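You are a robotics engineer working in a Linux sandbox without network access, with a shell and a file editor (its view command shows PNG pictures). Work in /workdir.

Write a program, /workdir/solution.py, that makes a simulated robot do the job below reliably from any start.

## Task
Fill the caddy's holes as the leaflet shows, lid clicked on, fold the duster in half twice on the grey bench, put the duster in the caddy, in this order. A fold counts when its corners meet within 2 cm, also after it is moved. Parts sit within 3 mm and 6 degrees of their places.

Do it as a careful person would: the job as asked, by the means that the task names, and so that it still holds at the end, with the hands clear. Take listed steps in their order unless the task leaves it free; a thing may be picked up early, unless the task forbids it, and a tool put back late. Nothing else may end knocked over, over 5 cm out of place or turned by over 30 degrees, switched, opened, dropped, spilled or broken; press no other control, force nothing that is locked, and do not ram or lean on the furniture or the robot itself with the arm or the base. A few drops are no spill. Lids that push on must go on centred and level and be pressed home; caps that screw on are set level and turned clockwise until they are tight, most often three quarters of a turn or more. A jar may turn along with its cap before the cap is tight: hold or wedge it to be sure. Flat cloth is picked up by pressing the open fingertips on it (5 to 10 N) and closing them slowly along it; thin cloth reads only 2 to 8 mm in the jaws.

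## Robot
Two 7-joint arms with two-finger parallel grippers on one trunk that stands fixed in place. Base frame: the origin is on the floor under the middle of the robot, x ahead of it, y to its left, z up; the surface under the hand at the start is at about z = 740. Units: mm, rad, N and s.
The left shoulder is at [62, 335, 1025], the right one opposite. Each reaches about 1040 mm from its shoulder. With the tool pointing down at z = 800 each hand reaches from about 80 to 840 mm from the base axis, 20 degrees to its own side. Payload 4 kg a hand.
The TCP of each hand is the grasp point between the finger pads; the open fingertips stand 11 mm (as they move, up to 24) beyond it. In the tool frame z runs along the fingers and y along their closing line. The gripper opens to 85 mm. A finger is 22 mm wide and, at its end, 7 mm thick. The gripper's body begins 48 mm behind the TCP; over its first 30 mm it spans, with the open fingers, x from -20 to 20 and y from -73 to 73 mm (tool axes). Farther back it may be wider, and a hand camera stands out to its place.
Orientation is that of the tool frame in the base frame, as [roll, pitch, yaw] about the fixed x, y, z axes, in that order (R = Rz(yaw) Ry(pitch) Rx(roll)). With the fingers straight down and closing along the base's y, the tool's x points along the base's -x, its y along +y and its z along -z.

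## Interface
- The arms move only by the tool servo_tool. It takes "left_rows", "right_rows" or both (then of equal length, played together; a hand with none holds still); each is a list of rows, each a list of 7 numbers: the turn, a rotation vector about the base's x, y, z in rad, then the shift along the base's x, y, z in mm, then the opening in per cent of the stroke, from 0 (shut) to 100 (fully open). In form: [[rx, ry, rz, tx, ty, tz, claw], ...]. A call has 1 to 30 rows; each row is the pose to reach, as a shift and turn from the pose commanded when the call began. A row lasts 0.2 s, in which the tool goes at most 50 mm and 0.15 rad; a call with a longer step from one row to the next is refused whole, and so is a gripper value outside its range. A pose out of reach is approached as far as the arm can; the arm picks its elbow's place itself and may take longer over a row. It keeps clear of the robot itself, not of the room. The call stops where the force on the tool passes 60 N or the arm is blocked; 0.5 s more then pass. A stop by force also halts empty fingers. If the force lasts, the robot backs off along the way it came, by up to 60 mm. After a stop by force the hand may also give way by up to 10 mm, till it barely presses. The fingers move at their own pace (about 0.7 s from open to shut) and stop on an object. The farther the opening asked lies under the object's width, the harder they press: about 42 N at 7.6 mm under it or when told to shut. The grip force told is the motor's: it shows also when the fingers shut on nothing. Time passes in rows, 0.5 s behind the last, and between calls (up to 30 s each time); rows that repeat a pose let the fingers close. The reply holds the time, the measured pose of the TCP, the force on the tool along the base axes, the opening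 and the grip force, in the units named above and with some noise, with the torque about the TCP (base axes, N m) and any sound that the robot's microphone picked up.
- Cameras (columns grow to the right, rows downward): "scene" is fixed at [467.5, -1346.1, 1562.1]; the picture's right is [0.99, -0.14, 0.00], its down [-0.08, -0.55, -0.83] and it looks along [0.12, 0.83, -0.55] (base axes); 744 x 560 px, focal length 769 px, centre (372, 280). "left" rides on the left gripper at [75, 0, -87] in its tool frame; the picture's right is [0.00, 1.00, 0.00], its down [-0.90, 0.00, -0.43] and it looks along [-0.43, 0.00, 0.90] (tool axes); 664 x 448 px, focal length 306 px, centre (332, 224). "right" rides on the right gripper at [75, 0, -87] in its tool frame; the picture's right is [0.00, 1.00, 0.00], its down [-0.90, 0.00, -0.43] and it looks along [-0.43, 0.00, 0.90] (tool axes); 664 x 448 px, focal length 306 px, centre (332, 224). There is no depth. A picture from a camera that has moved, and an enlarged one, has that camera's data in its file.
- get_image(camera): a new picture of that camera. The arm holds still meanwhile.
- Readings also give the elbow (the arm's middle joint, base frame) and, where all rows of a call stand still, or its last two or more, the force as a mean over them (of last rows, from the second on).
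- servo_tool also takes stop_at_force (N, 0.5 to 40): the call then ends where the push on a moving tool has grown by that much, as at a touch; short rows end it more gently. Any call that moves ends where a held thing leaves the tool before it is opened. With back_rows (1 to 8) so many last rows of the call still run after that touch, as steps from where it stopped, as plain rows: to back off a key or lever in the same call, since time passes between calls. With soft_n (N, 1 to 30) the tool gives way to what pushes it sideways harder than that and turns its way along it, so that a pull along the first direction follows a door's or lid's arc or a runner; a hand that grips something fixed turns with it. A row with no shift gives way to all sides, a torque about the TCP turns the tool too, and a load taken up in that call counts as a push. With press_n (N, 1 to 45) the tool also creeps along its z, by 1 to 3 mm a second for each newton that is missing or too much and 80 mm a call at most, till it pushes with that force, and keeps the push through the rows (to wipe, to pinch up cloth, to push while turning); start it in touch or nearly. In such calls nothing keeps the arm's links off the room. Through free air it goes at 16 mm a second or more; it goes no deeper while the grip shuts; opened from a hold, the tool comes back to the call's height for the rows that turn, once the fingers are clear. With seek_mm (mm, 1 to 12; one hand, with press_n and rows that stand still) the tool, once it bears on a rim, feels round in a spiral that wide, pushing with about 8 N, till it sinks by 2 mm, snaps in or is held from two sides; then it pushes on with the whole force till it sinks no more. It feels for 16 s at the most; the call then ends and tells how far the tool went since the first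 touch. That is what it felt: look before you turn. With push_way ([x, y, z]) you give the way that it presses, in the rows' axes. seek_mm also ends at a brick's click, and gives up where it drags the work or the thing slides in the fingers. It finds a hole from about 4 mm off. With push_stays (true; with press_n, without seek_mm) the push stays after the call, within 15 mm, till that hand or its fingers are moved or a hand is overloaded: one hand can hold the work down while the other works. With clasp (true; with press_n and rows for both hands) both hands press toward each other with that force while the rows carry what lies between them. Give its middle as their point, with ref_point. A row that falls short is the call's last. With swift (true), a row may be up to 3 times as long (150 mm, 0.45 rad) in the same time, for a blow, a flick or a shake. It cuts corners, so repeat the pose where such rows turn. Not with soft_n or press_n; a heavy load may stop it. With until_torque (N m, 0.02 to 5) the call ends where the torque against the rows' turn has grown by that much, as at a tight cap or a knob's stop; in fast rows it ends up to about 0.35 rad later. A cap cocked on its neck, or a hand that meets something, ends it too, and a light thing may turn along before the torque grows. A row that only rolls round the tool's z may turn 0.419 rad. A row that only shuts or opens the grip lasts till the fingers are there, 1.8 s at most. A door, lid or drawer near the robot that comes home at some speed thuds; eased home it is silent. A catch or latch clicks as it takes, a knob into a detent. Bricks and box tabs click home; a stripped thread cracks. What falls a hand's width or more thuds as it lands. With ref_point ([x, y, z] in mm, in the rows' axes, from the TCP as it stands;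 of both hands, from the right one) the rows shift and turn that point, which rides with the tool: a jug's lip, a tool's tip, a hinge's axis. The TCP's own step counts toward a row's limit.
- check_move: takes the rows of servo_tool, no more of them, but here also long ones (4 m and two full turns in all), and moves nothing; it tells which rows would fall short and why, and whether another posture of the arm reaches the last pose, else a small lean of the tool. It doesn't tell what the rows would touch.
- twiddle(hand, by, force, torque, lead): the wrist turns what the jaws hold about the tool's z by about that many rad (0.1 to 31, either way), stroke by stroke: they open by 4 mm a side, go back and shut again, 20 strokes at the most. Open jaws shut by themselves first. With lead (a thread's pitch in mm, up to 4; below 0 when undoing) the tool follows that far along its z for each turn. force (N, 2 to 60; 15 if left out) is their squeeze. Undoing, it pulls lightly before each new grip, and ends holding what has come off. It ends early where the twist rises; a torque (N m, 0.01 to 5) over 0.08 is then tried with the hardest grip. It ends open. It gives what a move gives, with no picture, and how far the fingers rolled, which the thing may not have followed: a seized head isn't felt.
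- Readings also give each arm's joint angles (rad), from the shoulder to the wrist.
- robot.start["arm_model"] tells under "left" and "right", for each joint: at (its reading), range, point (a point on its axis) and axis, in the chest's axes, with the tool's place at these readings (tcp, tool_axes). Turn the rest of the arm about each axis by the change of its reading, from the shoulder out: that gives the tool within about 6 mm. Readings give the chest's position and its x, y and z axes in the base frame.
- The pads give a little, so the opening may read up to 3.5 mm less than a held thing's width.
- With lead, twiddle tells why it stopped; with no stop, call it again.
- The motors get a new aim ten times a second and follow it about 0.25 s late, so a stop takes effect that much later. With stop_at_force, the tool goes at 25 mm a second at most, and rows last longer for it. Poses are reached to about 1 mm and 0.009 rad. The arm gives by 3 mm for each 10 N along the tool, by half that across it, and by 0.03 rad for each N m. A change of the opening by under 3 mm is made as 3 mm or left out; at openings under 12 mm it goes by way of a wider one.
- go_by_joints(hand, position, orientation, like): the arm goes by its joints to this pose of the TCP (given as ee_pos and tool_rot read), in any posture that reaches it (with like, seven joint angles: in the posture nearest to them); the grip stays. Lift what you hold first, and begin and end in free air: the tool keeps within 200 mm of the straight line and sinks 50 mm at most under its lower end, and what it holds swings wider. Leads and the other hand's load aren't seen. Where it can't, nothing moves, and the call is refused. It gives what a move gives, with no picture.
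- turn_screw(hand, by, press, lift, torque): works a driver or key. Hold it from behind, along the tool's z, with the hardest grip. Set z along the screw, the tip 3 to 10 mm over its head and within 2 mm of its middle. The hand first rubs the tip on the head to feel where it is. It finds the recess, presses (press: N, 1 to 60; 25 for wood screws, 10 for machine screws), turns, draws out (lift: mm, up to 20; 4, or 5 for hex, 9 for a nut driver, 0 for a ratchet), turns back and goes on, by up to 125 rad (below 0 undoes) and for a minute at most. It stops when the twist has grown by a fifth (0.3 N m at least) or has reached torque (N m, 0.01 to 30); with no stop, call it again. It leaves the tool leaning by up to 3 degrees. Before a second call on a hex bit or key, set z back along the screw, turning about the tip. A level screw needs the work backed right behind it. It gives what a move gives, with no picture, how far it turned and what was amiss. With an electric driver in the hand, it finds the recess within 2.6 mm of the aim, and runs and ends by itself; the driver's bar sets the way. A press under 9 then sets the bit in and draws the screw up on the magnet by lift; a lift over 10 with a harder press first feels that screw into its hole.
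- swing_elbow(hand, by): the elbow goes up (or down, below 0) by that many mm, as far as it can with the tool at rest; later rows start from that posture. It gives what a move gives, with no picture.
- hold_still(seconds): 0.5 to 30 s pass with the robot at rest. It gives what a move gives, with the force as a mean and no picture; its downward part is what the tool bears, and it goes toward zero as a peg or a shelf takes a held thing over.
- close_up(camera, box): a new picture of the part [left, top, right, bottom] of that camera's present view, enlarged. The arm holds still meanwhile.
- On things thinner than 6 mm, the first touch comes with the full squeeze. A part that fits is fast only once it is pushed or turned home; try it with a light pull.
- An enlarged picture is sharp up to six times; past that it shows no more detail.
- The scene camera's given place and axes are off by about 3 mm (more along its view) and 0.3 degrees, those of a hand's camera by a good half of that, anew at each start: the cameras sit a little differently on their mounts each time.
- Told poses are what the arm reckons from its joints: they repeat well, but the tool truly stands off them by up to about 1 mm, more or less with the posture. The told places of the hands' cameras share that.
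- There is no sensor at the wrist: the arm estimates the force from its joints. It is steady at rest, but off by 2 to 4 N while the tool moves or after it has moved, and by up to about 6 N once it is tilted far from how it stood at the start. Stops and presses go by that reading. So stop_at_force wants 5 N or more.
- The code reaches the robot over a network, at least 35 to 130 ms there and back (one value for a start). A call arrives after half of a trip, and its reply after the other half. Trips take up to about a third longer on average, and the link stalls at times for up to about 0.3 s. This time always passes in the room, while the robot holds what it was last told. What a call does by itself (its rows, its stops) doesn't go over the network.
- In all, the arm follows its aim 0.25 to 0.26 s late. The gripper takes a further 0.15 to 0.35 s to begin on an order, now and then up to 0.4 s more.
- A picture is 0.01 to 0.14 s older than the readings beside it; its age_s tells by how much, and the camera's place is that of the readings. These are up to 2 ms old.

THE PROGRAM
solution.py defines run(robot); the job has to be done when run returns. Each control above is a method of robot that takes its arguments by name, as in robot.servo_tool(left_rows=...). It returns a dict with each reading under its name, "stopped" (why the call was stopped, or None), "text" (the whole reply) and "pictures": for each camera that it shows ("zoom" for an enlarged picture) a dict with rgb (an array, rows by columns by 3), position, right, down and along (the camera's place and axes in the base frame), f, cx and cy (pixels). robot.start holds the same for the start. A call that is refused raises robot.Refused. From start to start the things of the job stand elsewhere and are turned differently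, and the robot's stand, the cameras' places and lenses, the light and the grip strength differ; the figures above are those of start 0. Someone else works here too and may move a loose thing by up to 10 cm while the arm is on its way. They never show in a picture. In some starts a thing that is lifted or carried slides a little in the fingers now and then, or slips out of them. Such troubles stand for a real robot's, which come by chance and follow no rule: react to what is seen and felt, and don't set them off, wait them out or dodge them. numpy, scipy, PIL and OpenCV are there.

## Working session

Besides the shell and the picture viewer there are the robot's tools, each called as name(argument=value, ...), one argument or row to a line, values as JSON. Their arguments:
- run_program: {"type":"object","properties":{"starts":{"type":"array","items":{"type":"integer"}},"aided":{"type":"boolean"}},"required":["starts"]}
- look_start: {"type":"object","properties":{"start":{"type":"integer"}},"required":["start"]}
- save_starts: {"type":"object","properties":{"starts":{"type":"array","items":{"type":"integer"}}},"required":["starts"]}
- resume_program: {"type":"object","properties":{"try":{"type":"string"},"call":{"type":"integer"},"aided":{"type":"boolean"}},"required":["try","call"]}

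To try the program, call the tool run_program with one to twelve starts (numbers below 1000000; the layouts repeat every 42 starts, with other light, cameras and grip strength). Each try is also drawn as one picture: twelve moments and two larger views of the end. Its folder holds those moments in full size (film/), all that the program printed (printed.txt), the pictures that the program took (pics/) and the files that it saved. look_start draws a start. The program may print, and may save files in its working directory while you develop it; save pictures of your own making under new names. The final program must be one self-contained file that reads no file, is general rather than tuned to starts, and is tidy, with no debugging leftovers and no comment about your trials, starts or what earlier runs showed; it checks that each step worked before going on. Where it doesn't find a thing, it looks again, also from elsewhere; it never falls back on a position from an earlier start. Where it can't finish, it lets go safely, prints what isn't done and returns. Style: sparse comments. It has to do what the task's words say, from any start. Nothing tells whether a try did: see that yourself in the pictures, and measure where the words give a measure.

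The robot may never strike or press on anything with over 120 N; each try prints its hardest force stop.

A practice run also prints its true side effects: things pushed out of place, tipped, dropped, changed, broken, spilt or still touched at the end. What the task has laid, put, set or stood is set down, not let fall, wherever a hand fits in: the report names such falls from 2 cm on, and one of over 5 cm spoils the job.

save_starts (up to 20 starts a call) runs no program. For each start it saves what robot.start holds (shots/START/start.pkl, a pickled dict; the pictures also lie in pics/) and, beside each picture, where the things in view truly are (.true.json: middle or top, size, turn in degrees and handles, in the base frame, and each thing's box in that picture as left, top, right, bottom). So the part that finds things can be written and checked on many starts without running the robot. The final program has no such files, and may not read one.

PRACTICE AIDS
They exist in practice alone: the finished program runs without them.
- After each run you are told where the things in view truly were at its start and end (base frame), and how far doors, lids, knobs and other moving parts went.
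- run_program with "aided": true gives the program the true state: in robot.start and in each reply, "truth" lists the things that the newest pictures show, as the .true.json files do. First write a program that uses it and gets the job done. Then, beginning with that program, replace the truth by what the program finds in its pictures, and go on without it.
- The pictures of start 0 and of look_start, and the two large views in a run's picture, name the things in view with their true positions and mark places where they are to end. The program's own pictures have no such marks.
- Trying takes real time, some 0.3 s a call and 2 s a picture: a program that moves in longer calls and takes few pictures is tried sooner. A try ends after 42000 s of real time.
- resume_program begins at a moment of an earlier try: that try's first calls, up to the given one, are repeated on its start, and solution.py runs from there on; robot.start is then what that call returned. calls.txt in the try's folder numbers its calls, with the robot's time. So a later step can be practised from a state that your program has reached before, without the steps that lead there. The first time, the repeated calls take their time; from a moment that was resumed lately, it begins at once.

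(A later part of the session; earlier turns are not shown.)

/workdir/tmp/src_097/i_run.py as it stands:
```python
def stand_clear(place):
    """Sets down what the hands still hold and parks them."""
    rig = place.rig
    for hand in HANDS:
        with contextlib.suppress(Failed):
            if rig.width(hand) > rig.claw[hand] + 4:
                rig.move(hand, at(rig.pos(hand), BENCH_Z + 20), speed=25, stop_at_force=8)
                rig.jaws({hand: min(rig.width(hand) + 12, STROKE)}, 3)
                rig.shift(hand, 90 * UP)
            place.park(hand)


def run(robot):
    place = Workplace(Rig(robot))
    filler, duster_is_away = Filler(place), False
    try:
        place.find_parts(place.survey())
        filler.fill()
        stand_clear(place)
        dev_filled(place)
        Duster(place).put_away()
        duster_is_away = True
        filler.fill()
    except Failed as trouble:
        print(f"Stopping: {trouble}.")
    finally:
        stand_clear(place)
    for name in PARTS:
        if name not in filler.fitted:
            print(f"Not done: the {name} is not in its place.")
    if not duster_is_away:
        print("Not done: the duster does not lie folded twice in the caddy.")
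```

```bash
cd /workdir && ls && wc -l src/*.py && cat dev/build.py && cp -r src tmp/src_104
```

```text
dev
keep
pics
runs
shots
solution.py
src
start0
tmp
   317 src/a_motion.py
   396 src/b_vision.py
   418 src/c_world.py
   543 src/d_parts.py
   115 src/e_outline.py
   267 src/f_cloth.py
   283 src/g_brink.py
   446 src/h_duster.py
    28 src/i_run.py
  2813 total
import glob,re,ast,sys
head='''"""Fills the caddy, then spreads the duster, folds it in half twice and lays it in the caddy's tray."""\n'''
parts=[]
for f in sorted(glob.glob('/workdir/src/*.py')):
    L=[l for l in open(f).read().rstrip('\n').split('\n') if not re.match(r'\s*(note|cnote|zoom_scene|dev_\w+)\(',l) and ' and note(' not in l]
    parts.append('\n'.join(L)+'\n')
s=head+'\n\n'.join(parts)
tree=ast.parse(s)
assert not re.search(r'note\(|truth|dev_|tipinfo|RNG|open\(|zoom_scene',s)
names=re.findall(r'\w+',s)
import collections; C=collections.Counter(names)
for n in ast.walk(tree):
    if isinstance(n,(ast.FunctionDef,ast.ClassDef)) and C[n.name]<2 and n.name not in('run',): print('unused',n.name)
    if isinstance(n,ast.FunctionDef):
        st={x.id for x in ast.walk(n) if isinstance(x,ast.Name) and isinstance(x.ctx,ast.Store)}|{a.arg for a in n.args.args}
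        ld={x.id for x in ast.walk(n) if isinstance(x,ast.Name) and isinstance(x.ctx,ast.Load)}
        if st-ld-{'_','self'}: print('unused local',n.name,st-ld-{'_','self'})
for n in tree.body:
    if isinstance(n,ast.Assign):
        for x in ast.walk(n.targets[0]):
            if isinstance(x,ast.Name) and C[x.id]<2: print('unused const',x.id)
import builtins
defined={x.id for x in ast.walk(tree) if isinstance(x,ast.Name) and isinstance(x.ctx,ast.Store)}|{x.arg for x in ast.walk(tree) if isinstance(x,ast.arg)}|{x.name for x in ast.walk(tree) if isinstance(x,(ast.FunctionDef,ast.ClassDef,ast.ExceptHandler))}|{(a.asname or a.name) for x in ast.walk(tree) if isinstance(x,(ast.Import,ast.ImportFrom)) for a in x.names}|set(dir(builtins))
print('undefined',{x.id for x in ast.walk(tree) if isinstance(x,ast.Name)}-defined)
top=[n.name for n in tree.body if isinstance(n,(ast.FunctionDef,ast.ClassDef))]+[x.id for n in tree.body if isinstance(n,ast.Assign) for x in ast.walk(n.targets[0]) if isinstance(x,ast.Name)]
print('twice',[k for k,v in collections.Counter(top).items() if v>1])
open(sys.argv[1] if len(sys.argv)>1 else '/workdir/tmp/built.py','w').write(s); print(len(s.split('\n')),'lines, longest',max(map(len,s.split('\n'))))
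```

```bash
cd /workdir && cat src/h_duster.py
```

```text
OPENING = 62.0
WHOLE = CLOTH - 14
MOST_EARS = 12
Pass = collections.namedtuple("Pass", "cost spots start goal")


class Duster:
    """Spreads the duster, folds it and puts it away. An edge is a frame whose yaw points off the cloth."""

    def __init__(self, place):
        self.place, self.rig, self.hands = place, place.rig, Hands(place)
        self.middle = place.heap.mean(0) if len(place.heap) else place.bench[:2] - [150, 0]
        place.heap = place.heap[:0]
        self.folds = self.scoops = self.setbacks = self.ears = 0
        self.tried, self.released, self.balked = [], [], []
        self.hold, self.narrowed, self.open_way = {}, False, 0.0
        self.brink = Brink(self.hands)
        self.square = np.array([max(self.brink.x + 30, 290) + HALF, self.brink.wide.y, 0.0])
        self.far_edge = ahead(self.square, HALF - 32)

    def lookout(self, hand, point):
        options = []
        for back, height in itertools.product(np.arange(-120, 500, 40), (440, 380)):
            camera = at(point + [-30, 170 * SIDE[hand]], BENCH_Z + height)
            camera[:2] -= back * unit((camera - SHOULDER[hand])[:2])
            sight = unit(at(point, BENCH_Z) - camera)
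            axes = turn(np.cross(-UP, sight)) @ tool_axes(bearing(camera - SHOULDER[hand]) / 2, 0.2)
            pos = camera - axes @ CAMERA_AT
            options.append((abs(back) / 100 - height / 100 + 30 * max(strain(hand, pos, axes) - 0.7, 0), pos, axes))
        return cheapest(options)[1:]

    def seek(self):
        place = self.place
        for middle in [place.bench[:2] + [x, y] for x in (-200, 20) for y in (0, 380, -380)]:
            with contextlib.suppress(Failed):
                return Outline([place.overlook(middle)], middle)
        raise Failed("the duster was not found")

    def level(self):
        return float(self.place.ground(self.middle)) + CLOTH_Z - BENCH_Z

    def look(self):
        """The duster's outline in two wide views and in two close ones."""
        for _ in range(3):
            aim = self.middle
            self.hands.go({hand: self.lookout(hand, aim) for hand in HANDS}, STROKE)
            try:
                outline = Outline([self.place.picture(hand) for hand in HANDS], aim)
            except Failed:
                outline = self.seek()
            self.middle = outline.middle
            if outline.whole and norm(outline.middle - aim) < 70 or norm(outline.middle - aim) < 20:
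                break
        self.brink.sight_rim(outline.views)
        radius, z = np.linalg.norm(outline.points - self.middle, axis=1).max() + 15, self.level()
        close = Outline([self.rig.peer(hand, at(self.middle, z), radius) for hand in HANDS], self.middle, z)
        cnote(self, "LOOK %d area %.2f" % (self.folds, close.area / CLOTH ** 2))
        self.place.check_caddy([view.without([], outline.points) for view in outline.views])
        return outline, close

    def doubt(self, tip):
        return tip.doubt + 0.7 * sum(norm(tip.point - spot) < 55 for spot in self.tried)

    def passes(self, cost, first, second):
        """The ways to lay the duster out from pinches at two spots."""
        for hands, flip in ((HANDS[::-1], 0), (HANDS, math.pi)):
            start = at((first + second) / 2, wrap(bearing(second - first) - math.pi / 2 + flip))
            if abs(start[2]) < 1.9:
                yield Pass(cost + 0.1 * start[2] ** 2, dict(zip(hands, (first, second))), start, self.far_edge)

    def corner_pairs(self, outline, tips, shortest=160):
        """Passes that take the duster by what may be neighbouring corners."""
        for first, second in itertools.permutations(tips, 2):
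            chord = norm(second.point - first.point)
            edge = at((first.point + second.point) / 2, bearing(second.point - first.point) - math.pi / 2)
            beyond = into(edge, outline.points)[0]
            if chord < shortest or beyond.max() > 30 - beyond.min():
                continue
            skew = abs(wrap(first.outward - edge[2] + math.pi / 4)) + abs(wrap(second.outward - edge[2] - math.pi / 4))
            again = sum(any(norm(tip.point - spot) < 80 for spot in self.released) for tip in (first, second))
            cost = self.doubt(first) + self.doubt(second) + 0.4 * skew + max(0, 280 - chord) / 22 + beyond.max() / 50
            cost += 4 * (chord > CLOTH + 15) + 7 * (again == 2) + 2.5 * again * outline.lies_open
            yield from self.passes(cost, corner_spot(first, edge[2]), corner_spot(second, edge[2]))

    def choose(self, passes, weight=0.25):
        """The cheapest of these passes that the hands can make, with its plan in place of its spots."""
        best, self.hands.opening = Pass(math.inf, None, None, None), OPENING
        for one in sorted(passes, key=lambda one: one.cost):
            if one.cost < best.cost:
                effort, plan = self.hands.plan(one.spots, {hand: moved(spot, one.start, one.goal) for hand, spot in one.spots.items()})
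                balks = sum(norm(one.spots[hand][:2] - spot[:2]) < 45 for hand, spot in self.balked if hand in one.spots)
                best = cheapest([best, one._replace(cost=one.cost + weight * effort + balks, spots=plan)])
        return best

    def take(self, chosen):
        """Pinches the duster up; two hands draw together a little as they do."""
        hands, plan = self.hands, chosen.spots
        if plan is None:
            raise Failed("no hand gets at the duster")
        note("PASS", "".join(h[0] for h in plan), chosen.cost, 0, [tipinfo(self.rig, s[0]) for s in plan.values()], "|", chosen.start, chosen.goal)
        self.tried = self.tried[-4:] + [spot[:2] for spot, _ in plan.values()]
        self.balked += [(hand, spot) for hand, (spot, _) in plan.items()]
        hands.go(hands.over(plan, 70), hands.opening)
        middle = np.mean([spot[:2] for spot, _ in plan.values()], 0)
        hands.pinch(plan, {hand: 6 * unit(middle - spot[:2]) for hand, (spot, _) in plan.items()})
        cnote(self, "lifted")
        self.balked, self.hold, self.narrowed = [], {}, False
        for hand in hands.shut():
            roll = self.rig.roll(hand) + chosen.goal[2] - chosen.start[2]
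            self.hold[hand] = moved(hands.spot(hand), chosen.start, np.zeros(3)) - (roll - np.clip(roll, -2.4, 2.4)) * UP

    def stops(self, frame, *steps):
        """The stops for the held edge at these distances ahead of a frame and heights."""
        return [(height, {hand: moved(spot, np.zeros(3), ahead(frame, by)) for hand, spot in self.hold.items()}) for by, height in steps]

    def hoist(self, start, goal, top, first=1.0):
        """Lifts the held cloth clear and brings it to the goal, turning it nearer to there where room is short."""
        shares = (0, first), (0.25, 1), (0.5, 1), (0.75, 1), (1, 1)
        turns = [start + at(shift, 0) for shift in ((0, 0), (goal - start) / 2, self.square - start, goal - start)]
        self.hands.sweep([[self.stops(one + t * (goal - one), (0, share * top))[0] for t, share in shares] for one in turns])

    def trails(self, edge, span, *steps):
        """Lists of stops for the held edge with the hands so far apart, or else aside and closer."""
        line = self.hold["left"][:2] - self.hold["right"][:2]
        for width, aside in itertools.product((span, min(span, 260), min(span, 200)), (0, 40, -40)):
            wider = turn(edge[2] * UP) @ at((width - norm(line)) / 2 * unit(line), 0)
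            for farthest in (0, -45):
                yield [(height, {hand: spot + SIDE[hand] * wider for hand, spot in spots.items()})
                       for height, spots in self.stops(edge + [0, aside, 0], *[(min(by, farthest), height) for by, height in steps])]

    def spread(self, start, goal, slack=False):
        """Hangs the held duster, takes up any slack between the hands and trails it over the bench's front edge."""
        hands, span, front = self.hands, self.hands.span() - 6, self.brink.x - 35 - goal[0]
        with contextlib.suppress(Slipped):
            self.hoist(start, ahead(goal, -200), 335, 0.6)
            span = hands.stretch(380) if slack else span
            note("span", span)
            cnote(self, "hanging")
            over_edge = self.trails(goal, span, (front, 330), (front, 140), (front + 170, 70))
            on_bench = self.trails(goal, span, (-307, 305), (-227, 250))
            hands.sweep(on_bench if self.brink.is_tight() else itertools.chain(over_edge, on_bench), 110)
        with contextlib.suppress(Slipped):
            hands.sweep(self.trails(goal, span, (-22, 45), (0, 32)), 100)
        self.middle, self.tried, self.released = self.square[:2], [], []

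    def diagonal(self, hand):
        return ahead(at(self.square, SIDE[hand] * math.pi / 4), 200)

    def trail_alone(self, hand):
        """Hangs the duster from one hand and trails it along a diagonal of its place."""
        spot, goal = self.hands.spot(hand), self.diagonal(hand)
        self.hold = {hand: (spot[2] - goal[2]) * UP}
        self.place.park(OTHER[hand])
        self.hoist(at((spot[:2] + self.middle) / 2, goal[2]), ahead(goal, -370), 415)
        self.hands.sweep([self.stops(goal, (-370, 395), (-22 - back, 45), (-back, 32)) for back in (0, 40, 80)], 110)
        self.middle, self.tried, self.released = self.square[:2], [], []

    def set_down(self, hands):
        self.released += [self.hands.tip(hand)[:2] for hand in hands]
        self.hands.release(hands, FORWARD, 10)

    def regrips(self, tips, hand):
        """Passes in which a hand takes a corner that has trailed freely, while the other hand keeps its hold."""
        kept = self.hands.spot(OTHER[hand])
        for tip in tips:
            line = tip.point - kept[:2]
            spot = corner_spot(tip, bearing(line) + math.copysign(math.pi / 2, wrap(tip.outward - bearing(line))))
            start = at((spot + kept) / 2, wrap(bearing(SIDE[hand] * (spot - kept)) - math.pi / 2))
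            if norm(line) > 170 and line[0] < -70 and abs(start[2]) < 1.9:
                cost = tip.doubt + max(255 - norm(line), norm(line) - 290, 0) / 50 + max(0, abs(wrap(tip.outward - math.pi)) - 0.9)
                yield Pass(cost, {hand: spot}, start, self.far_edge)

    def hand_over_hand(self, chosen, keeper):
        """Makes a pass, and more of them with one hand keeping its hold, until the duster lies open or shows a whole edge.

        The hands take turns, but a fresh grip on a clean corner is kept for a second pass.
        """
        self.take(chosen)
        fresh = False
        for passes_left in range(6, -1, -1):
            free, alone = OTHER[keeper], len(self.hands.shut()) == 1
            if alone:
                dev_say("L")
                self.trail_alone(keeper)
            else:
                self.spread(at((chosen.start[:2] + self.middle) / 2, chosen.start[2]), chosen.goal, slack=True)
                keeper, free = (keeper, free) if self.rig.width(keeper) > 0.5 else (free, keeper)
                self.set_down([free])
            with contextlib.suppress(Failed):
                self.hands.sweep([[(32, {keeper: self.hands.spot(keeper)})]], tilt=np.array([0, 0.3 * SIDE[free]]))
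            self.hands.check_hold([keeper])
            self.hands.go({free: self.lookout(free, self.middle)}, STROKE)
            outline = Outline([self.place.picture(free)], self.middle)
            dev_glance(self, outline, free)
            tips = [tip for tip in outline.tips() if norm(tip.point - self.hands.tip(keeper)[:2]) > 120]
            chosen, self.middle = self.choose(self.regrips(tips, free)), outline.middle
            if not passes_left or outline.lies_open or any(one.cost < 3.3 for one in self.corner_pairs(outline, tips, WHOLE)):
                break
            if chosen.cost < (7 if alone else 4.5):
                self.take(chosen)
                fresh = not (fresh and chosen.cost < 3.5 and outline.area > 0.35 * CLOTH ** 2)
                keeper = free if fresh else keeper
                dev_say("k%d" % (1 + fresh))
            elif alone or passes_left < 3 or outline.area > 0.31 * CLOTH ** 2:
                break
        self.set_down([keeper])

    def lay_out(self, outline, preferred=()):
        """Takes the duster up with both hands, in a preferred pass or where it promises most, and spreads it."""
        tips, chosen = outline.tips(), self.choose(preferred)
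        if chosen.spots is None:
            chosen = self.choose(self.corner_pairs(outline, tips))
        if chosen.cost > 14:
            return self.fetch(tips)
        dev_say("C")
        doubts = {hand: min(tip.doubt + norm(tip.point - spot[:2]) / 20 for tip in tips) for hand, (spot, _) in chosen.spots.items()}
        self.hand_over_hand(chosen, min(HANDS, key=doubts.get))

    def single_passes(self, tips):
        for tip, hand in itertools.product(tips, HANDS):
            goal = self.diagonal(hand)
            for more, spot in [(0, diagonal_spot(tip))] + [(0.5, corner_spot(tip, tip.outward + side)) for side in (-1, 1)]:
                yield Pass(self.doubt(tip) + more, {hand: spot}, at(spot, goal[2]), goal)

    def fetch(self, tips):
        """Takes the duster up by one of these corners, and spreads it."""
        chosen = self.choose(self.single_passes(tips))
        self.hand_over_hand(chosen, min(chosen.spots or HANDS))

    def near_corners(self, outline):
        """The corners of an edge that lies straight and flat along the bench's front, if there is one, and its length."""
        for left, right in itertools.permutations(outline.tips(), 2):
            line = left.point - right.point
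            skew = abs(wrap(left.outward - bearing(line) - math.pi / 4)) + abs(wrap(right.outward - bearing(line) - 3 * math.pi / 4))
            if abs(wrap(bearing(line) - math.pi / 2)) < 0.35 and 255 < norm(line) < CLOTH + 11 and skew < 0.6:
                note("near edge", norm(line), left.doubt, right.doubt, skew, tipinfo(self.rig, left.point), tipinfo(self.rig, right.point))
                if max(left.doubt, right.doubt) < 2.2 and norm((left.point + right.point) / 2 - ahead(self.square, -HALF)[:2]) < 120:
                    return {"left": left.point, "right": right.point}, norm(line)
        return None, 0.0

    def near_ears(self, outline):
        """The turned-in corners at the near edge, if the duster lies flat."""
        left, right = (outline.points[np.argmax(outline.points @ [-1, SIDE[hand]])] for hand in HANDS)
        edge, length = at((left + right) / 2, bearing(left - right) + math.pi / 2), norm(left - right)
        is_edge = outline.area > 0.66 * CLOTH ** 2 and -55 < length - CLOTH < 11 and abs(outline.depth(edge)) < 25
        return list(outline.dog_ears(corners_of(edge, length))) if is_edge and self.ears <= MOST_EARS else []

    def open_out(self, wide, close):
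        """Folds the duster if it lies ready for that, or else frees a corner or a side of it or lays it out anew.

        A side that is turned in only falls open at the bottom, and pinching turns the held edge in. So a narrowed
        duster is first smoothed from the faces of its near edge, and then hung by a side.
        """
        (corners, length), ears = self.near_corners(wide), self.near_ears(close)
        sideways = self.narrowed and length < CLOTH - 8 and self.setbacks < 3
        is_ready = not sideways and not ears and (length > WHOLE or length > 0 and wide.lies_open)
        self.scoops, self.ears = self.scoops + 1 if is_ready and self.scoops < 3 else 0, self.ears + bool(ears)
        if sideways:
            dev_say("TURN")
            self.lay_out(wide, [one for one in self.corner_pairs(wide, wide.tips(), 270) if abs(one.start[2]) > 1])
        elif ears and self.ears % 3 and ears[0][0] > self.brink.x + 15:
            dev_say("N")
            self.hands.nip(ahead(ears[0], 4 * (self.ears % 3) - 13) + QUARTER)
        elif self.scoops:
            self.take_by_faces(corners, CLOTH if length > WHOLE - 8 else length + 4)
        else:
            self.lay_out(wide)

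    def take_by_faces(self, corners, width):
        """Takes the near corners at the bench's edge, and folds the duster if the whole edge lies between them."""
        hands, brink = self.hands, self.brink
        brink.face_to_face(width)
        self.middle, self.released = np.array([brink.x + 130, brink.lane.y]), []
        self.narrowed = brink.take_edge(corners, 200) < CLOTH - 10
        start = ahead(at((hands.tip("left") + hands.tip("right")) / 2, 0), 60)
        self.hold = {hand: np.array([0, hands.span() / 2, -math.pi / 2]) * SIDE[hand] for hand in HANDS}
        self.narrowed and dev_say("NARROW")
        (self.smooth if self.narrowed else self.fold)(start)

    def smooth(self, start):
        self.spread(start, ahead(self.square, HALF + 10))
        self.set_down(HANDS)

    def side_edges(self):
        """Places for the open edge of the doubled duster that leave one end of it to the bench's front, with their costs."""
        brink = self.brink
        for back, aside, yaw, side, flip in itertools.product((15, 60), (-60, 0, 60, 120), (-0.25, 0, 0.25), (1, -1), (1, -1)):
            strip = ahead(np.array([brink.x + back + 100 * abs(yaw), brink.narrow.y + aside, yaw]), HALF)
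            edge = ahead(strip + [0, 0, side * math.pi / 2], HALF / 2)
            held = at(edge, yaw + flip * side * math.pi / 2)
            room = self.place.room_on_bench(out_of(edge, lattice(np.linspace(-HALF, 65, 4), np.linspace(-HALF, HALF, 5)))).min()
            cost = back / 200 + abs(aside) / 200 + 3 * abs(yaw) + (max(0, 14 - room) / 14) ** 2
            for height, spots in self.stops(held, (55 * flip, CLOTH - 6), (-190 * flip, 180), (0, 20)) if cost < 4 else ():
                poses = {hand: carrying(hand, spot, height) for hand, spot in spots.items()}
                cost += sum(effort / 2 + max(0, 10 - self.place.clearance(posed_arm(hand, *pose, 26))) / 4 for hand, (effort, pose) in poses.items())
            yield cost + 9 * (room < -14), edge, held, flip

    def fold(self, start):
        """Hangs the held duster, trails its lower half onto the bench and lays the held corners on the others."""
        hands, brink = self.hands, self.brink
        edge, held, flip = cheapest(self.side_edges())[1:]
        note("X fold", edge, flip)
        self.hoist(start, ahead(held, 55 * flip), CLOTH + 19)
        cnote(self, "hang")
        steps = (55, CLOTH - 6), (25, CLOTH - 56), (-130, 200), (-182, 180), (-170, 132)
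        hands.sweep([self.stops(held, *[(by * flip, height) for by, height in steps])], 90)
        self.middle, forward = ahead(edge, -HALF / 2)[:2], way(edge[2])
        cnote(self, "trailed")
        ends, ears = [], []
        for hand, corner in zip(HANDS[::-flip], corners_of(edge, CLOTH)):
            outline = brink.sight(hand, corner, CLOTH_Z, 90)
            ends.append(outline.corner(corner, 60))
            ears += outline.dog_ears([corner])
        note("far", *ends, norm(ends[1] - ends[0]))
        if ears and self.ears <= MOST_EARS:
            dev_say("EAR")
            self.ears += 3 - self.ears % 3
            return self.smooth(ahead(held, -170 * flip))
        held = at(np.mean(ends, 0), held[2] + wrap(bearing(ends[1] - ends[0]) - math.pi / 2 - edge[2]))
        steps = (-105, 108), (-55, 58), (-DEPTH - 3, 9)
        hands.sweep([self.stops(held, *[(by * flip, height) for by, height in steps])], 70, -0.3 * forward)
        self.folds, self.open_way, self.ears = 1, edge[2], 0
        dev_held(hands)
        hands.release(HANDS, forward, DEPTH)

    def fold_again(self, corners, length):
        open_side = nearer_hand(way(self.open_way))
        with self.brink.side_by_side():
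            self.middle = np.array([self.brink.x + 110, self.brink.narrow.y])
            self.brink.take_edge(corners, length, OTHER[open_side])
            self.brink.lay_on(length, open_side)
            self.folds, self.open_way = 2, SIDE[open_side] * math.pi / 4

    def tray_routes(self, stands):
        """Ways to trail the hanging packet over a wall into the tray, as (cost, stand, direction, poses)."""
        tray = out_of(self.place.caddy, TRAY_MIDDLE)
        steps = [(-190, 270, 0), (-190, 228, 0), (-140, 200, 0), (-60, 125, -0.1), (35, 50, -0.3), (102 - CORNER_DEPTH, 18, -0.4)]
        for stand, quarter, face in itertools.product(stands, (0.5, 1.5, 2.5, 3.5), (0, math.pi)):
            cost, hand, _, slant = stand
            upright = turn(face * UP) @ leaning(-SIDE[hand] * math.pi / 2, (0, slant))
            yaw, poses = self.place.caddy[2] + quarter * math.pi / 2, []
            for forward, height, wanted in steps:
                tip, options = at(tray + forward * way(yaw), CADDY_FLOOR + height), []
                for tilt in np.arange(-0.5, 0.51, 0.1):
                    axes = turn(yaw * UP) @ rolled(upright, tilt)
                    pos = tip - fingertip(2) * axes[:, 2]
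                    effort = max(strain(hand, pos + at(more * way(yaw), more), axes) for more in (0, 35))
                    options.append((abs(tilt - wanted) + 2 * effort ** 6, pos, axes))
                more, *pose = cheapest(options)
                cost += more / 2 + max(0, 12 - self.place.clearance(posed_arm(hand, *pose, 26))) / 3
                poses.append(tuple(pose))
            hem = out_of(at(tray, yaw), lattice((-210,), (-80, 0, 80), (TRAY_TOP + 10, TRAY_TOP + 150)))
            cost += max(0, 15 - self.place.leaflet_distance(hem).min()) / 5
            yield cost + 4.5 * (face == 0) + 3 * (quarter < 2), stand, way(yaw), poses

    def stow(self, corner):
        """Takes the folded duster by its open corner and lays it in the tray."""
        place, brink, rig = self.place, self.brink, self.rig
        place.seek_caddy()
        stand, direction, poses = cheapest(self.tray_routes([cheapest(brink.corner_stands(hand)) for hand in HANDS]))[1:]
        hand, y, slant = stand[1:]
        note("X stow", hand, slant, direction, poses[0][1][:2, 1] @ direction, y, stand[0], wrap(bearing(direction) - place.caddy[2]))
        brink.present(corner, y)
        self.middle, self.open_way = np.array([brink.x + 80, y]), math.pi
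        cnote(self, "drawn")
        brink.take_corner(hand, y, slant)
        self.folds = 0
        cnote(self, "hang")
        zoom_scene(rig, self.hands.tip(hand) - 90 * UP, 130)
        below = (self.hands.tip(hand) + lattice((0,), (-50, 0, 50), (-170, -110, -50)) - rig.pos(hand)) @ rig.axes(hand)
        for _ in range(3):
            place.travel(hand, *poses[0], load=np.c_[below, np.full(len(below), 25)])
            planned = place.caddy
            if not place.find_caddy([place.picture(hand)]):
                place.find_caddy([place.picture("scene")])
            if norm((place.caddy - planned)[:2]) < 6:
                break
            direction, poses = cheapest(self.tray_routes([stand]))[2:]
        self.middle = out_of(place.caddy, TRAY_MIDDLE)
        rig.follow({hand: poses[1:]}, speed=70)
        zoom_scene(rig, at(self.middle, 760), 130)
        self.hands.release([hand], direction, CORNER_DEPTH - 10, 10)
        self.folds, self.open_way = 2, bearing(direction)
        place.unwind(hand)

    def corners_meet(self, corner):
        """Looks closely, and twice if in doubt, whether the layers' corners lie together."""
        z, aim, gaps = self.level(), ahead(corner, -17), []
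        for slant in (0.55, 0.25):
            with contextlib.suppress(Failed):
                self.place.overlook(aim, 230, slant=-slant * way(corner[2]))
            gaps.append(corner_gap(self.rig.peer(nearer_hand(aim), at(aim, z), 55), corner, z))
            dev_gap(self, corner, z, gaps[-1])
            if np.mean(gaps) < 19:
                return True
        return False

    def is_neat(self, outline, size, corners):
        """Whether the duster has the shape that its folds should give it, with its corners together."""
        if self.folds == 0 or np.abs(size - 1.025 * np.array([CLOTH / self.folds, HALF])).max() > 9.5:
            return False
        return outline.area > (0.975 - 0.03 * self.folds) * size.prod() and all(map(self.corners_meet, corners))

    def unfold(self, outline, loose, in_tray):
        """Opens the duster again by its top layer, pinching well inside the loose corners."""
        inner = [Tip(ahead(corner, -28)[:2], corner[2], 1.0, 0) for corner in loose if self.folds and outline.depth(ahead(corner, -50)) > 10]
        self.folds, self.tried, self.released = 0, self.tried if self.folds == 0 else [], []
        if in_tray or len(inner) == len(loose) == 1:
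            self.fetch(inner + [tip._replace(doubt=tip.doubt + 2) for tip in outline.tips()])
        else:
            self.lay_out(outline, self.corner_pairs(outline, inner))

    def advance(self):
        """Looks at the duster and takes it one step on, or back if the last one went wrong; tells whether it is put away."""
        wide, close = self.look()
        frame, size = close.box(0.0)
        in_tray = self.place.ground(frame) != BENCH_Z
        corners = [at(out_of(frame, size / 2 * signs), frame[2] + bearing(signs)) for signs in lattice((-1, 1), (-1, 1))]
        loose = sorted(corners, key=lambda corner: abs(wrap(corner[2] - self.open_way)))[:3 - self.folds]
        dev_neat(self, close, frame, size)
        if self.folds == 0 and not in_tray:
            self.open_out(wide, close)
        elif self.setbacks > 4 or not self.is_neat(close, size, loose):
            note("NOT NEAT")
            self.unfold(wide, loose, in_tray)
        elif self.folds == 1:
            near = corners_of(ahead(frame + [0, 0, math.pi], size[0] / 2), size[1])
            self.fold_again({hand: close.corner(corner, 60) for hand, corner in zip(HANDS, near)}, size[0])
        elif not in_tray:
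            self.stow(at(close.corner(loose[0], 40), loose[0][2]))
        else:
            return True
        return False

    def put_away(self):
        for _ in range(100):
            try:
                if self.advance():
                    return
                self.setbacks = 0
            except Failed as trouble:
                print(f"{trouble}; trying again")
                dev_trouble(self, trouble)
                self.setbacks += 1
                self.hands.let_go(self.square[:2])
        raise Failed("the duster could not be folded and put away")
```

```bash
cd /workdir && cat src/f_cloth.py && cat src/i_run.py
```

```text
PRESS = {"press_n": 10, "push_way": [0, 0, -1]}


class Slipped(Failed):
    pass


def tip_pose(tip, axes, width=2.0):
    """The pose of a hand whose fingertips are at a point."""
    return tip - fingertip(width) * axes[:, 2] + (8 * abs(axes[2, 0]) + (width / 2 + 6) * abs(axes[2, 1])) * UP, axes


def gap(balls, others):
    return float((np.linalg.norm(balls[:, None, :3] - others[:, :3], axis=2) - others[:, 3] - balls[:, 3:]).min())


def posed_arm(hand, pos, axes, width, joints=None):
    joints = plain_posture(hand, pos, axes) if joints is None else joints
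    return np.r_[placed(hand_balls(width), pos, axes), forearm_balls(hand, joints)]


def moved(spot, start, goal):
    """Where a spot (x, y, yaw) gets to as it rides with a frame from start to goal."""
    return at(out_of(goal, into(start, spot)), spot[2] + goal[2] - start[2])


def ahead(frame, by):
    return frame + at(by * way(frame[2]), 0)


def corners_of(edge, length):
    """The corners at the right and at the left end of an edge."""
    return [at(out_of(edge, (0, side * length / 2)), edge[2] + side * math.pi / 4) for side in (-1, 1)]


def corner_spot(tip, edge):
    """Where to pinch a corner so that the ridge runs along the held edge."""
    side = math.copysign(math.pi / 4, wrap(tip.outward - edge))
    return at(tip.point - RIDGE * way(tip.outward - side) - 26 * way(tip.outward + side), tip.outward + side)


def diagonal_spot(tip):
    """Where to pinch a corner so that neither of its edges is folded over."""
    return at(tip.point - 50 * way(tip.outward), tip.outward + math.pi / 2)


def carrying(hand, spot, height, tilt=0.0):
    """The cost and the pose of the easy way nearest to a tilt to have the fingertips over a spot (x, y, heading)."""
    outward = unit(spot[:2] - SHOULDER[hand][:2])
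    poses = [(abs(lean), tip_pose(at(spot, BENCH_Z + height), leaning(spot[2], tilt + lean * outward))) for lean in np.arange(-4, 12) / 10]
    return cheapest([(lean + 2 * strain(hand, *pose) ** 6, pose) for lean, pose in poses])


def splay(spots, hand, more):
    """The lean that keeps a hand off the other one."""
    inward = spots.get(OTHER[hand], spots[hand])[:2] - spots[hand][:2]
    return unit(inward) * max(0.0, 240 - norm(inward)) / 420 + more * unit(unit(inward) - [0, SIDE[hand]])


class Hands:
    """Pinches cloth up, carries it and lets it go. A spot is x, y and the heading of a hand."""

    def __init__(self, place):
        self.place, self.rig = place, place.rig
        self.opening = 60.0

    def tip(self, hand):
        return self.rig.pos(hand) + fingertip(self.rig.width(hand)) * self.rig.axes(hand)[:, 2]

    def spot(self, hand):
        return at(self.tip(hand), split_axes(self.rig.axes(hand))[0])

    def shut(self):
        return [hand for hand in HANDS if self.rig.claw[hand] == 0]

    def fault(self, routes, width):
        """By how much the arms would miss their room or their reach on these routes."""
        rig, tracks = self.rig, {hand: [] for hand in routes}
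        for legs in zip(*(rig.legs(hand, goals) for hand, goals in routes.items())):
            count = max(2 + int(length / 35 + angle / 0.25) for _, length, angle in legs)
            for hand, (pose, _, _) in zip(routes, legs):
                tracks[hand] += map(pose, np.linspace(0, 1, count)[1:])
        arms, worst = {hand: itertools.repeat(self.place.arm_balls(hand)) for hand in HANDS}, 0.0
        for hand, poses in tracks.items():
            postures = rehearse(hand, rig.joints(hand), poses)
            arms[hand] = [posed_arm(hand, *pose, width, joints) for pose, joints in zip(poses, postures)]
            worst = max(worst, 2 - self.place.clearance(np.concatenate(arms[hand])), 60 * (max(map(joint_strain, postures)) - 1.3))
            worst > 0 and note("FAULT", hand, self.place.clearance(np.concatenate(arms[hand])), max(postures, key=joint_strain), int(np.argmax(list(map(joint_strain, postures)))), len(postures))
        min(map(gap, arms["left"], arms["right"])) < 12 and note("FAULT gap", min(map(gap, arms["left"], arms["right"])), np.argmin(list(map(gap, arms["left"], arms["right"]))), len(poses))
        return max(worst, 12 - min(map(gap, arms["left"], arms["right"])))

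    def approaches(self, poses):
        """Routes for the hands to their poses: straight, or with one hand coming in last from its own side."""
        yield {hand: [pose] for hand, pose in poses.items()}
        for share, late in itertools.product((0.3, 0.7), poses):
            pos, axes = poses[late]
            aside = pos + share * (PARK[late][0] - pos)
            swing = wrap(bearing(aside - SHOULDER[late]) - bearing(pos - SHOULDER[late]))
            yield {hand: [(aside, turn(swing * UP) @ axes) if hand == late else pose, pose] for hand, pose in poses.items()}

    def go(self, poses, claw):
        """Brings empty hands to their poses; another one parks unless it holds the cloth."""
        rig = self.rig
        poses = {**{hand: PARK[hand] for hand in HANDS if hand not in self.shut()}, **poses}
        for allowed in (0, 6):
            for hand in poses:
                self.place.straighten(hand, 25 - 3 * allowed)
            routes = next((one for one in self.approaches(poses) if self.fault(one, claw) <= allowed), None)
            if routes:
                rig.follow(routes, dict.fromkeys(poses, claw))
                if all(rig.is_at(hand, *pose) for hand, pose in poses.items()):
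                    return
            self.withdraw(poses)
        for hand, pose in poses.items():
            self.place.travel(hand, *pose, claw)

    def withdraw(self, hands):
        """Takes the hands away from each other and parks them."""
        for hand in sorted(hands, key=lambda hand: self.fault({hand: [PARK[hand]]}, STROKE)):
            route = {hand: [(0.6 * self.rig.pos(hand) + 0.4 * PARK[hand][0], None)]}
            if self.fault(route, self.rig.width(hand)) <= 8:
                self.rig.follow(route)
            self.place.park(hand)

    def stances(self, hand, spot, heading):
        """The ways to set a hand's fingertips on a spot, as (cost, axes, balls)."""
        found = []
        for pitch in (0, 0.1, -0.1, 0.2, -0.2, 0.4, -0.4, 0.6, -0.6, 0.8):
            pos, axes = tip_pose(at(spot, BENCH_Z), leaning(heading, pitch * way(spot[2])), self.opening)
            effort = max(strain(hand, pos, axes), strain(hand, pos + 70 * UP, axes))
            if effort < 1:
                balls = posed_arm(hand, pos, axes, self.opening)
                room = self.place.clearance(np.r_[balls, placed(np.r_[hand_balls(0), hand_balls(self.opening / 2)], pos, axes)])
                balls[-4:, 3] += (15, 28, 35, 35)  # the elbow may sag
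                if room > 8:
                    found.append((1.5 * effort ** 2 + max(2 * pitch, -5 * pitch) + max(0, 15 - room) / 6, axes, balls))
        return found

    def plan(self, spots, ends):
        """The cost and the (spot, axes) of the best pinches at these spots, or half a turn from them, that can be taken to the ends."""
        choices = []
        for hand, spot in spots.items():
            choices.append([])
            for swing in ([0, 0, 0], [0, 0, math.pi]):
                roll = wrap(spot[2] + swing[2] - bearing(spot[:2] - SHOULDER[hand][:2]))
                last = roll + ends[hand][2] - spot[2] - wrap(bearing(ends[hand] - SHOULDER[hand]) - bearing(spot - SHOULDER[hand]))
                stances = self.stances(hand, spot, spot[2] + swing[2]) if abs(last) < 2.3 else []
                later = carrying(hand, ends[hand] + swing, 0)[0] if stances else math.inf
                if later < 2.5:
                    choices[-1] += [(cost + later + 0.2 * (abs(roll) + abs(last)), spot + swing, *rest) for cost, *rest in stances]
        holding = [self.place.arm_balls(hand) for hand in self.shut() if hand not in spots]
        for chosen in sorted(itertools.product(*choices), key=lambda some: sum(option[0] for option in some)):
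            arms = [option[3] for option in chosen] + [np.r_[balls, balls - [0, 0, 70, 0]] for balls in holding]
            if len(arms) == 1 or gap(*arms) > 18:
                return sum(option[0] for option in chosen), {hand: option[1:3] for hand, option in zip(spots, chosen)}
        return math.inf, None

    def over(self, plan, height):
        return {hand: tip_pose(at(spot, BENCH_Z + height), axes, self.opening) for hand, (spot, axes) in plan.items()}

    def stroke(self, shifts, opening, rows, **options):
        """Moves the fingertips evenly along the bench while the jaws go to an opening."""
        rig = self.rig
        rig.play({hand: [(rig.pos(hand) + t * at(shift, 0), rig.axes(hand), rig.claw[hand] + t * (opening - rig.claw[hand]))
                         for t in np.minimum(np.arange(1, rows + 2) / rows, 1)] for hand, shift in shifts.items()}, **options)

    def lift(self, hands, by=70, speed=120):
        self.rig.follow({hand: [(self.rig.pos(hand) + by * UP, None)] for hand in hands}, speed=speed)

    def touch(self, plan, thickness):
        rig, near, down = self.rig, self.over(plan, thickness + 6), self.over(plan, thickness)
        rig.follow({hand: [pose] for hand, pose in near.items()}, speed=80, stop_at_force=15)
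        if any(rig.pos(hand)[2] > pos[2] + 12 for hand, (pos, _) in near.items()):
            raise Failed("the fingers met something over the duster")
        rig.follow({hand: [pose] for hand, pose in down.items()}, speed=14)
        rig.jaws(dict.fromkeys(plan, self.opening), 1, **PRESS)

    def alight(self, spot, end, opening, thickness):
        """Presses the open fingertips of the handier hand on a spot from which they can go to an end; gives the plan."""
        self.opening = opening
        plan = cheapest([self.plan({hand: spot}, {hand: end}) for hand in HANDS])[1]
        if plan is None:
            raise Failed("no hand gets at the duster")
        self.go(self.over(plan, 70), opening)
        self.touch(plan, thickness)
        return plan

    def nip(self, spot):
        """Shuts the jaws on a turned-in corner, which makes it spring out."""
        plan = self.alight(spot, spot, 44.0, 2)
        self.stroke(dict.fromkeys(plan, (0, 0)), 0, 11, **PRESS)
        self.lift(plan, 10)
        self.rig.jaws(dict.fromkeys(plan, 40), 3)
        self.lift(plan, 100)

    def pinch(self, plan, shifts):
        """Presses the open fingertips on their spots, shuts them along the bench and lifts what they have gathered."""
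        rig = self.rig
        self.touch(plan, 1)
        self.stroke(shifts, 0, 11, **PRESS)
        for _ in range(2):
            stuck = {hand: rig.width(hand) for hand in plan if rig.width(hand) > 20}
            if stuck:
                rig.claw.update(stuck)
                rig.jaws(dict.fromkeys(stuck, 0), 7, **PRESS)
        note("shut", [rig.width(h) for h in plan])
        self.lift(plan, 40, 60)
        note("pinched", [rig.width(h) for h in plan], [round(float(rig.axes(h)[2, 0]), 1) for h in plan])
        self.check_hold(plan)

    def check_hold(self, hands):
        if min(map(self.rig.width, hands)) < 0.5:
            raise Slipped("the duster is not in the jaws")

    def sweep(self, choices, speed=130, tilt=0.0):
        """Carries the cloth through the first list of stops that the arms have room for; a stop is a height and spots."""
        for stops, more in itertools.product(choices, (0, 0.15, 0.3, 0.5)):
            routes = {hand: [carrying(hand, spots[hand], height, tilt + splay(spots, hand, more))[1] for height, spots in stops]
                      for hand in stops[0][1]}
            if self.fault(routes, 2) <= 10 * more:
                break
        else:
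            raise Failed("the arms have no room to carry the duster")
        try:
            self.rig.reach(routes, speed=speed)
        finally:
            self.check_hold(routes)

    def release(self, hands, direction, depth, rise=4):
        """Lets a held edge slide off the leading fingers and wipes it down with the others."""
        steps = (0, 0), (0, 0), (0, 1), (3, 4), (depth + 15, rise), (depth + 20, 80)
        routes = {hand: [(self.rig.pos(hand) + at(forward * direction, up), None) for forward, up in steps] for hand in hands}
        self.rig.follow(routes, dict.fromkeys(hands, 26), 40)

    def span(self):
        return norm(self.tip("left") - self.tip("right"))

    def stretch(self, most):
        """Takes the hands apart in small steps until the cloth between them pulls; the first steps show the slack reading."""
        rig, span, pulls = self.rig, self.span(), []
        line, poses = unit(self.tip("left") - self.tip("right")), {hand: (rig.pos(hand), rig.axes(hand)) for hand in HANDS}
        for now in np.arange(min(span, most) - 20, most + 1, 8):
            rig.play({hand: [(pos + (now - span) / 2 * SIDE[hand] * line, axes, 0)] * 3 for hand, (pos, axes) in poses.items()})
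            self.check_hold(HANDS)
            pulls.append((rig.force("right") - rig.force("left")) @ line / 2)
            if len(pulls) > 3:
                before, pull = pulls[-2:] - np.median(pulls[1:-1])
                if pull > 2.2 or min(before, pull) > 1:
                    break
        note("pulls", span, now, np.array(pulls))
        return now - 10

    def let_go(self, middle):
        """Sets down whatever the hands hold of the duster round a place."""
        rig, shut = self.rig, self.shut()
        full = [hand for hand in shut if rig.width(hand) > 0.5]
        held = np.mean([self.tip(hand) for hand in full], 0) if full else at(middle, BENCH_Z)
        if held[2] > BENCH_Z + 60:
            for share, height in ((1, 25), (0.6, 60), (0.3, 60), (1, 200)):
                spots = {hand: self.spot(hand) + at(share * (middle - held[:2]), 0) for hand in shut}
                routes = {hand: [carrying(hand, spots[hand], h)[1] for h in (held[2] - BENCH_Z, height)] for hand in shut}
                if self.fault(routes, 50) <= 2:
                    rig.follow(routes, speed=120)
                    break
        if shut:
            rig.jaws(dict.fromkeys(shut, 50), 3)
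        rig.follow({hand: [(at(rig.pos(hand), max(rig.pos(hand)[2], 870)), None)] for hand in HANDS})
def stand_clear(place):
    """Sets down what the hands still hold and parks them."""
    for hand in HANDS:
        with contextlib.suppress(Failed):
            place.unload(hand)
            place.park(hand)


def run(robot):
    place = Workplace(Rig(robot))
    filler, duster_is_away = Filler(place), False
    try:
        place.find_parts(place.survey())
        filler.fill()
        stand_clear(place)
        dev_filled(place)
        Duster(place).put_away()
        duster_is_away = True
        filler.fill()
    except Failed as trouble:
        print(f"Stopping: {trouble}.")
    finally:
        stand_clear(place)
    for name in PARTS:
        if name not in filler.fitted:
            print(f"Not done: the {name} is not in its place.")
    if not duster_is_away:
        print("Not done: the duster does not lie folded twice in the caddy.")
```

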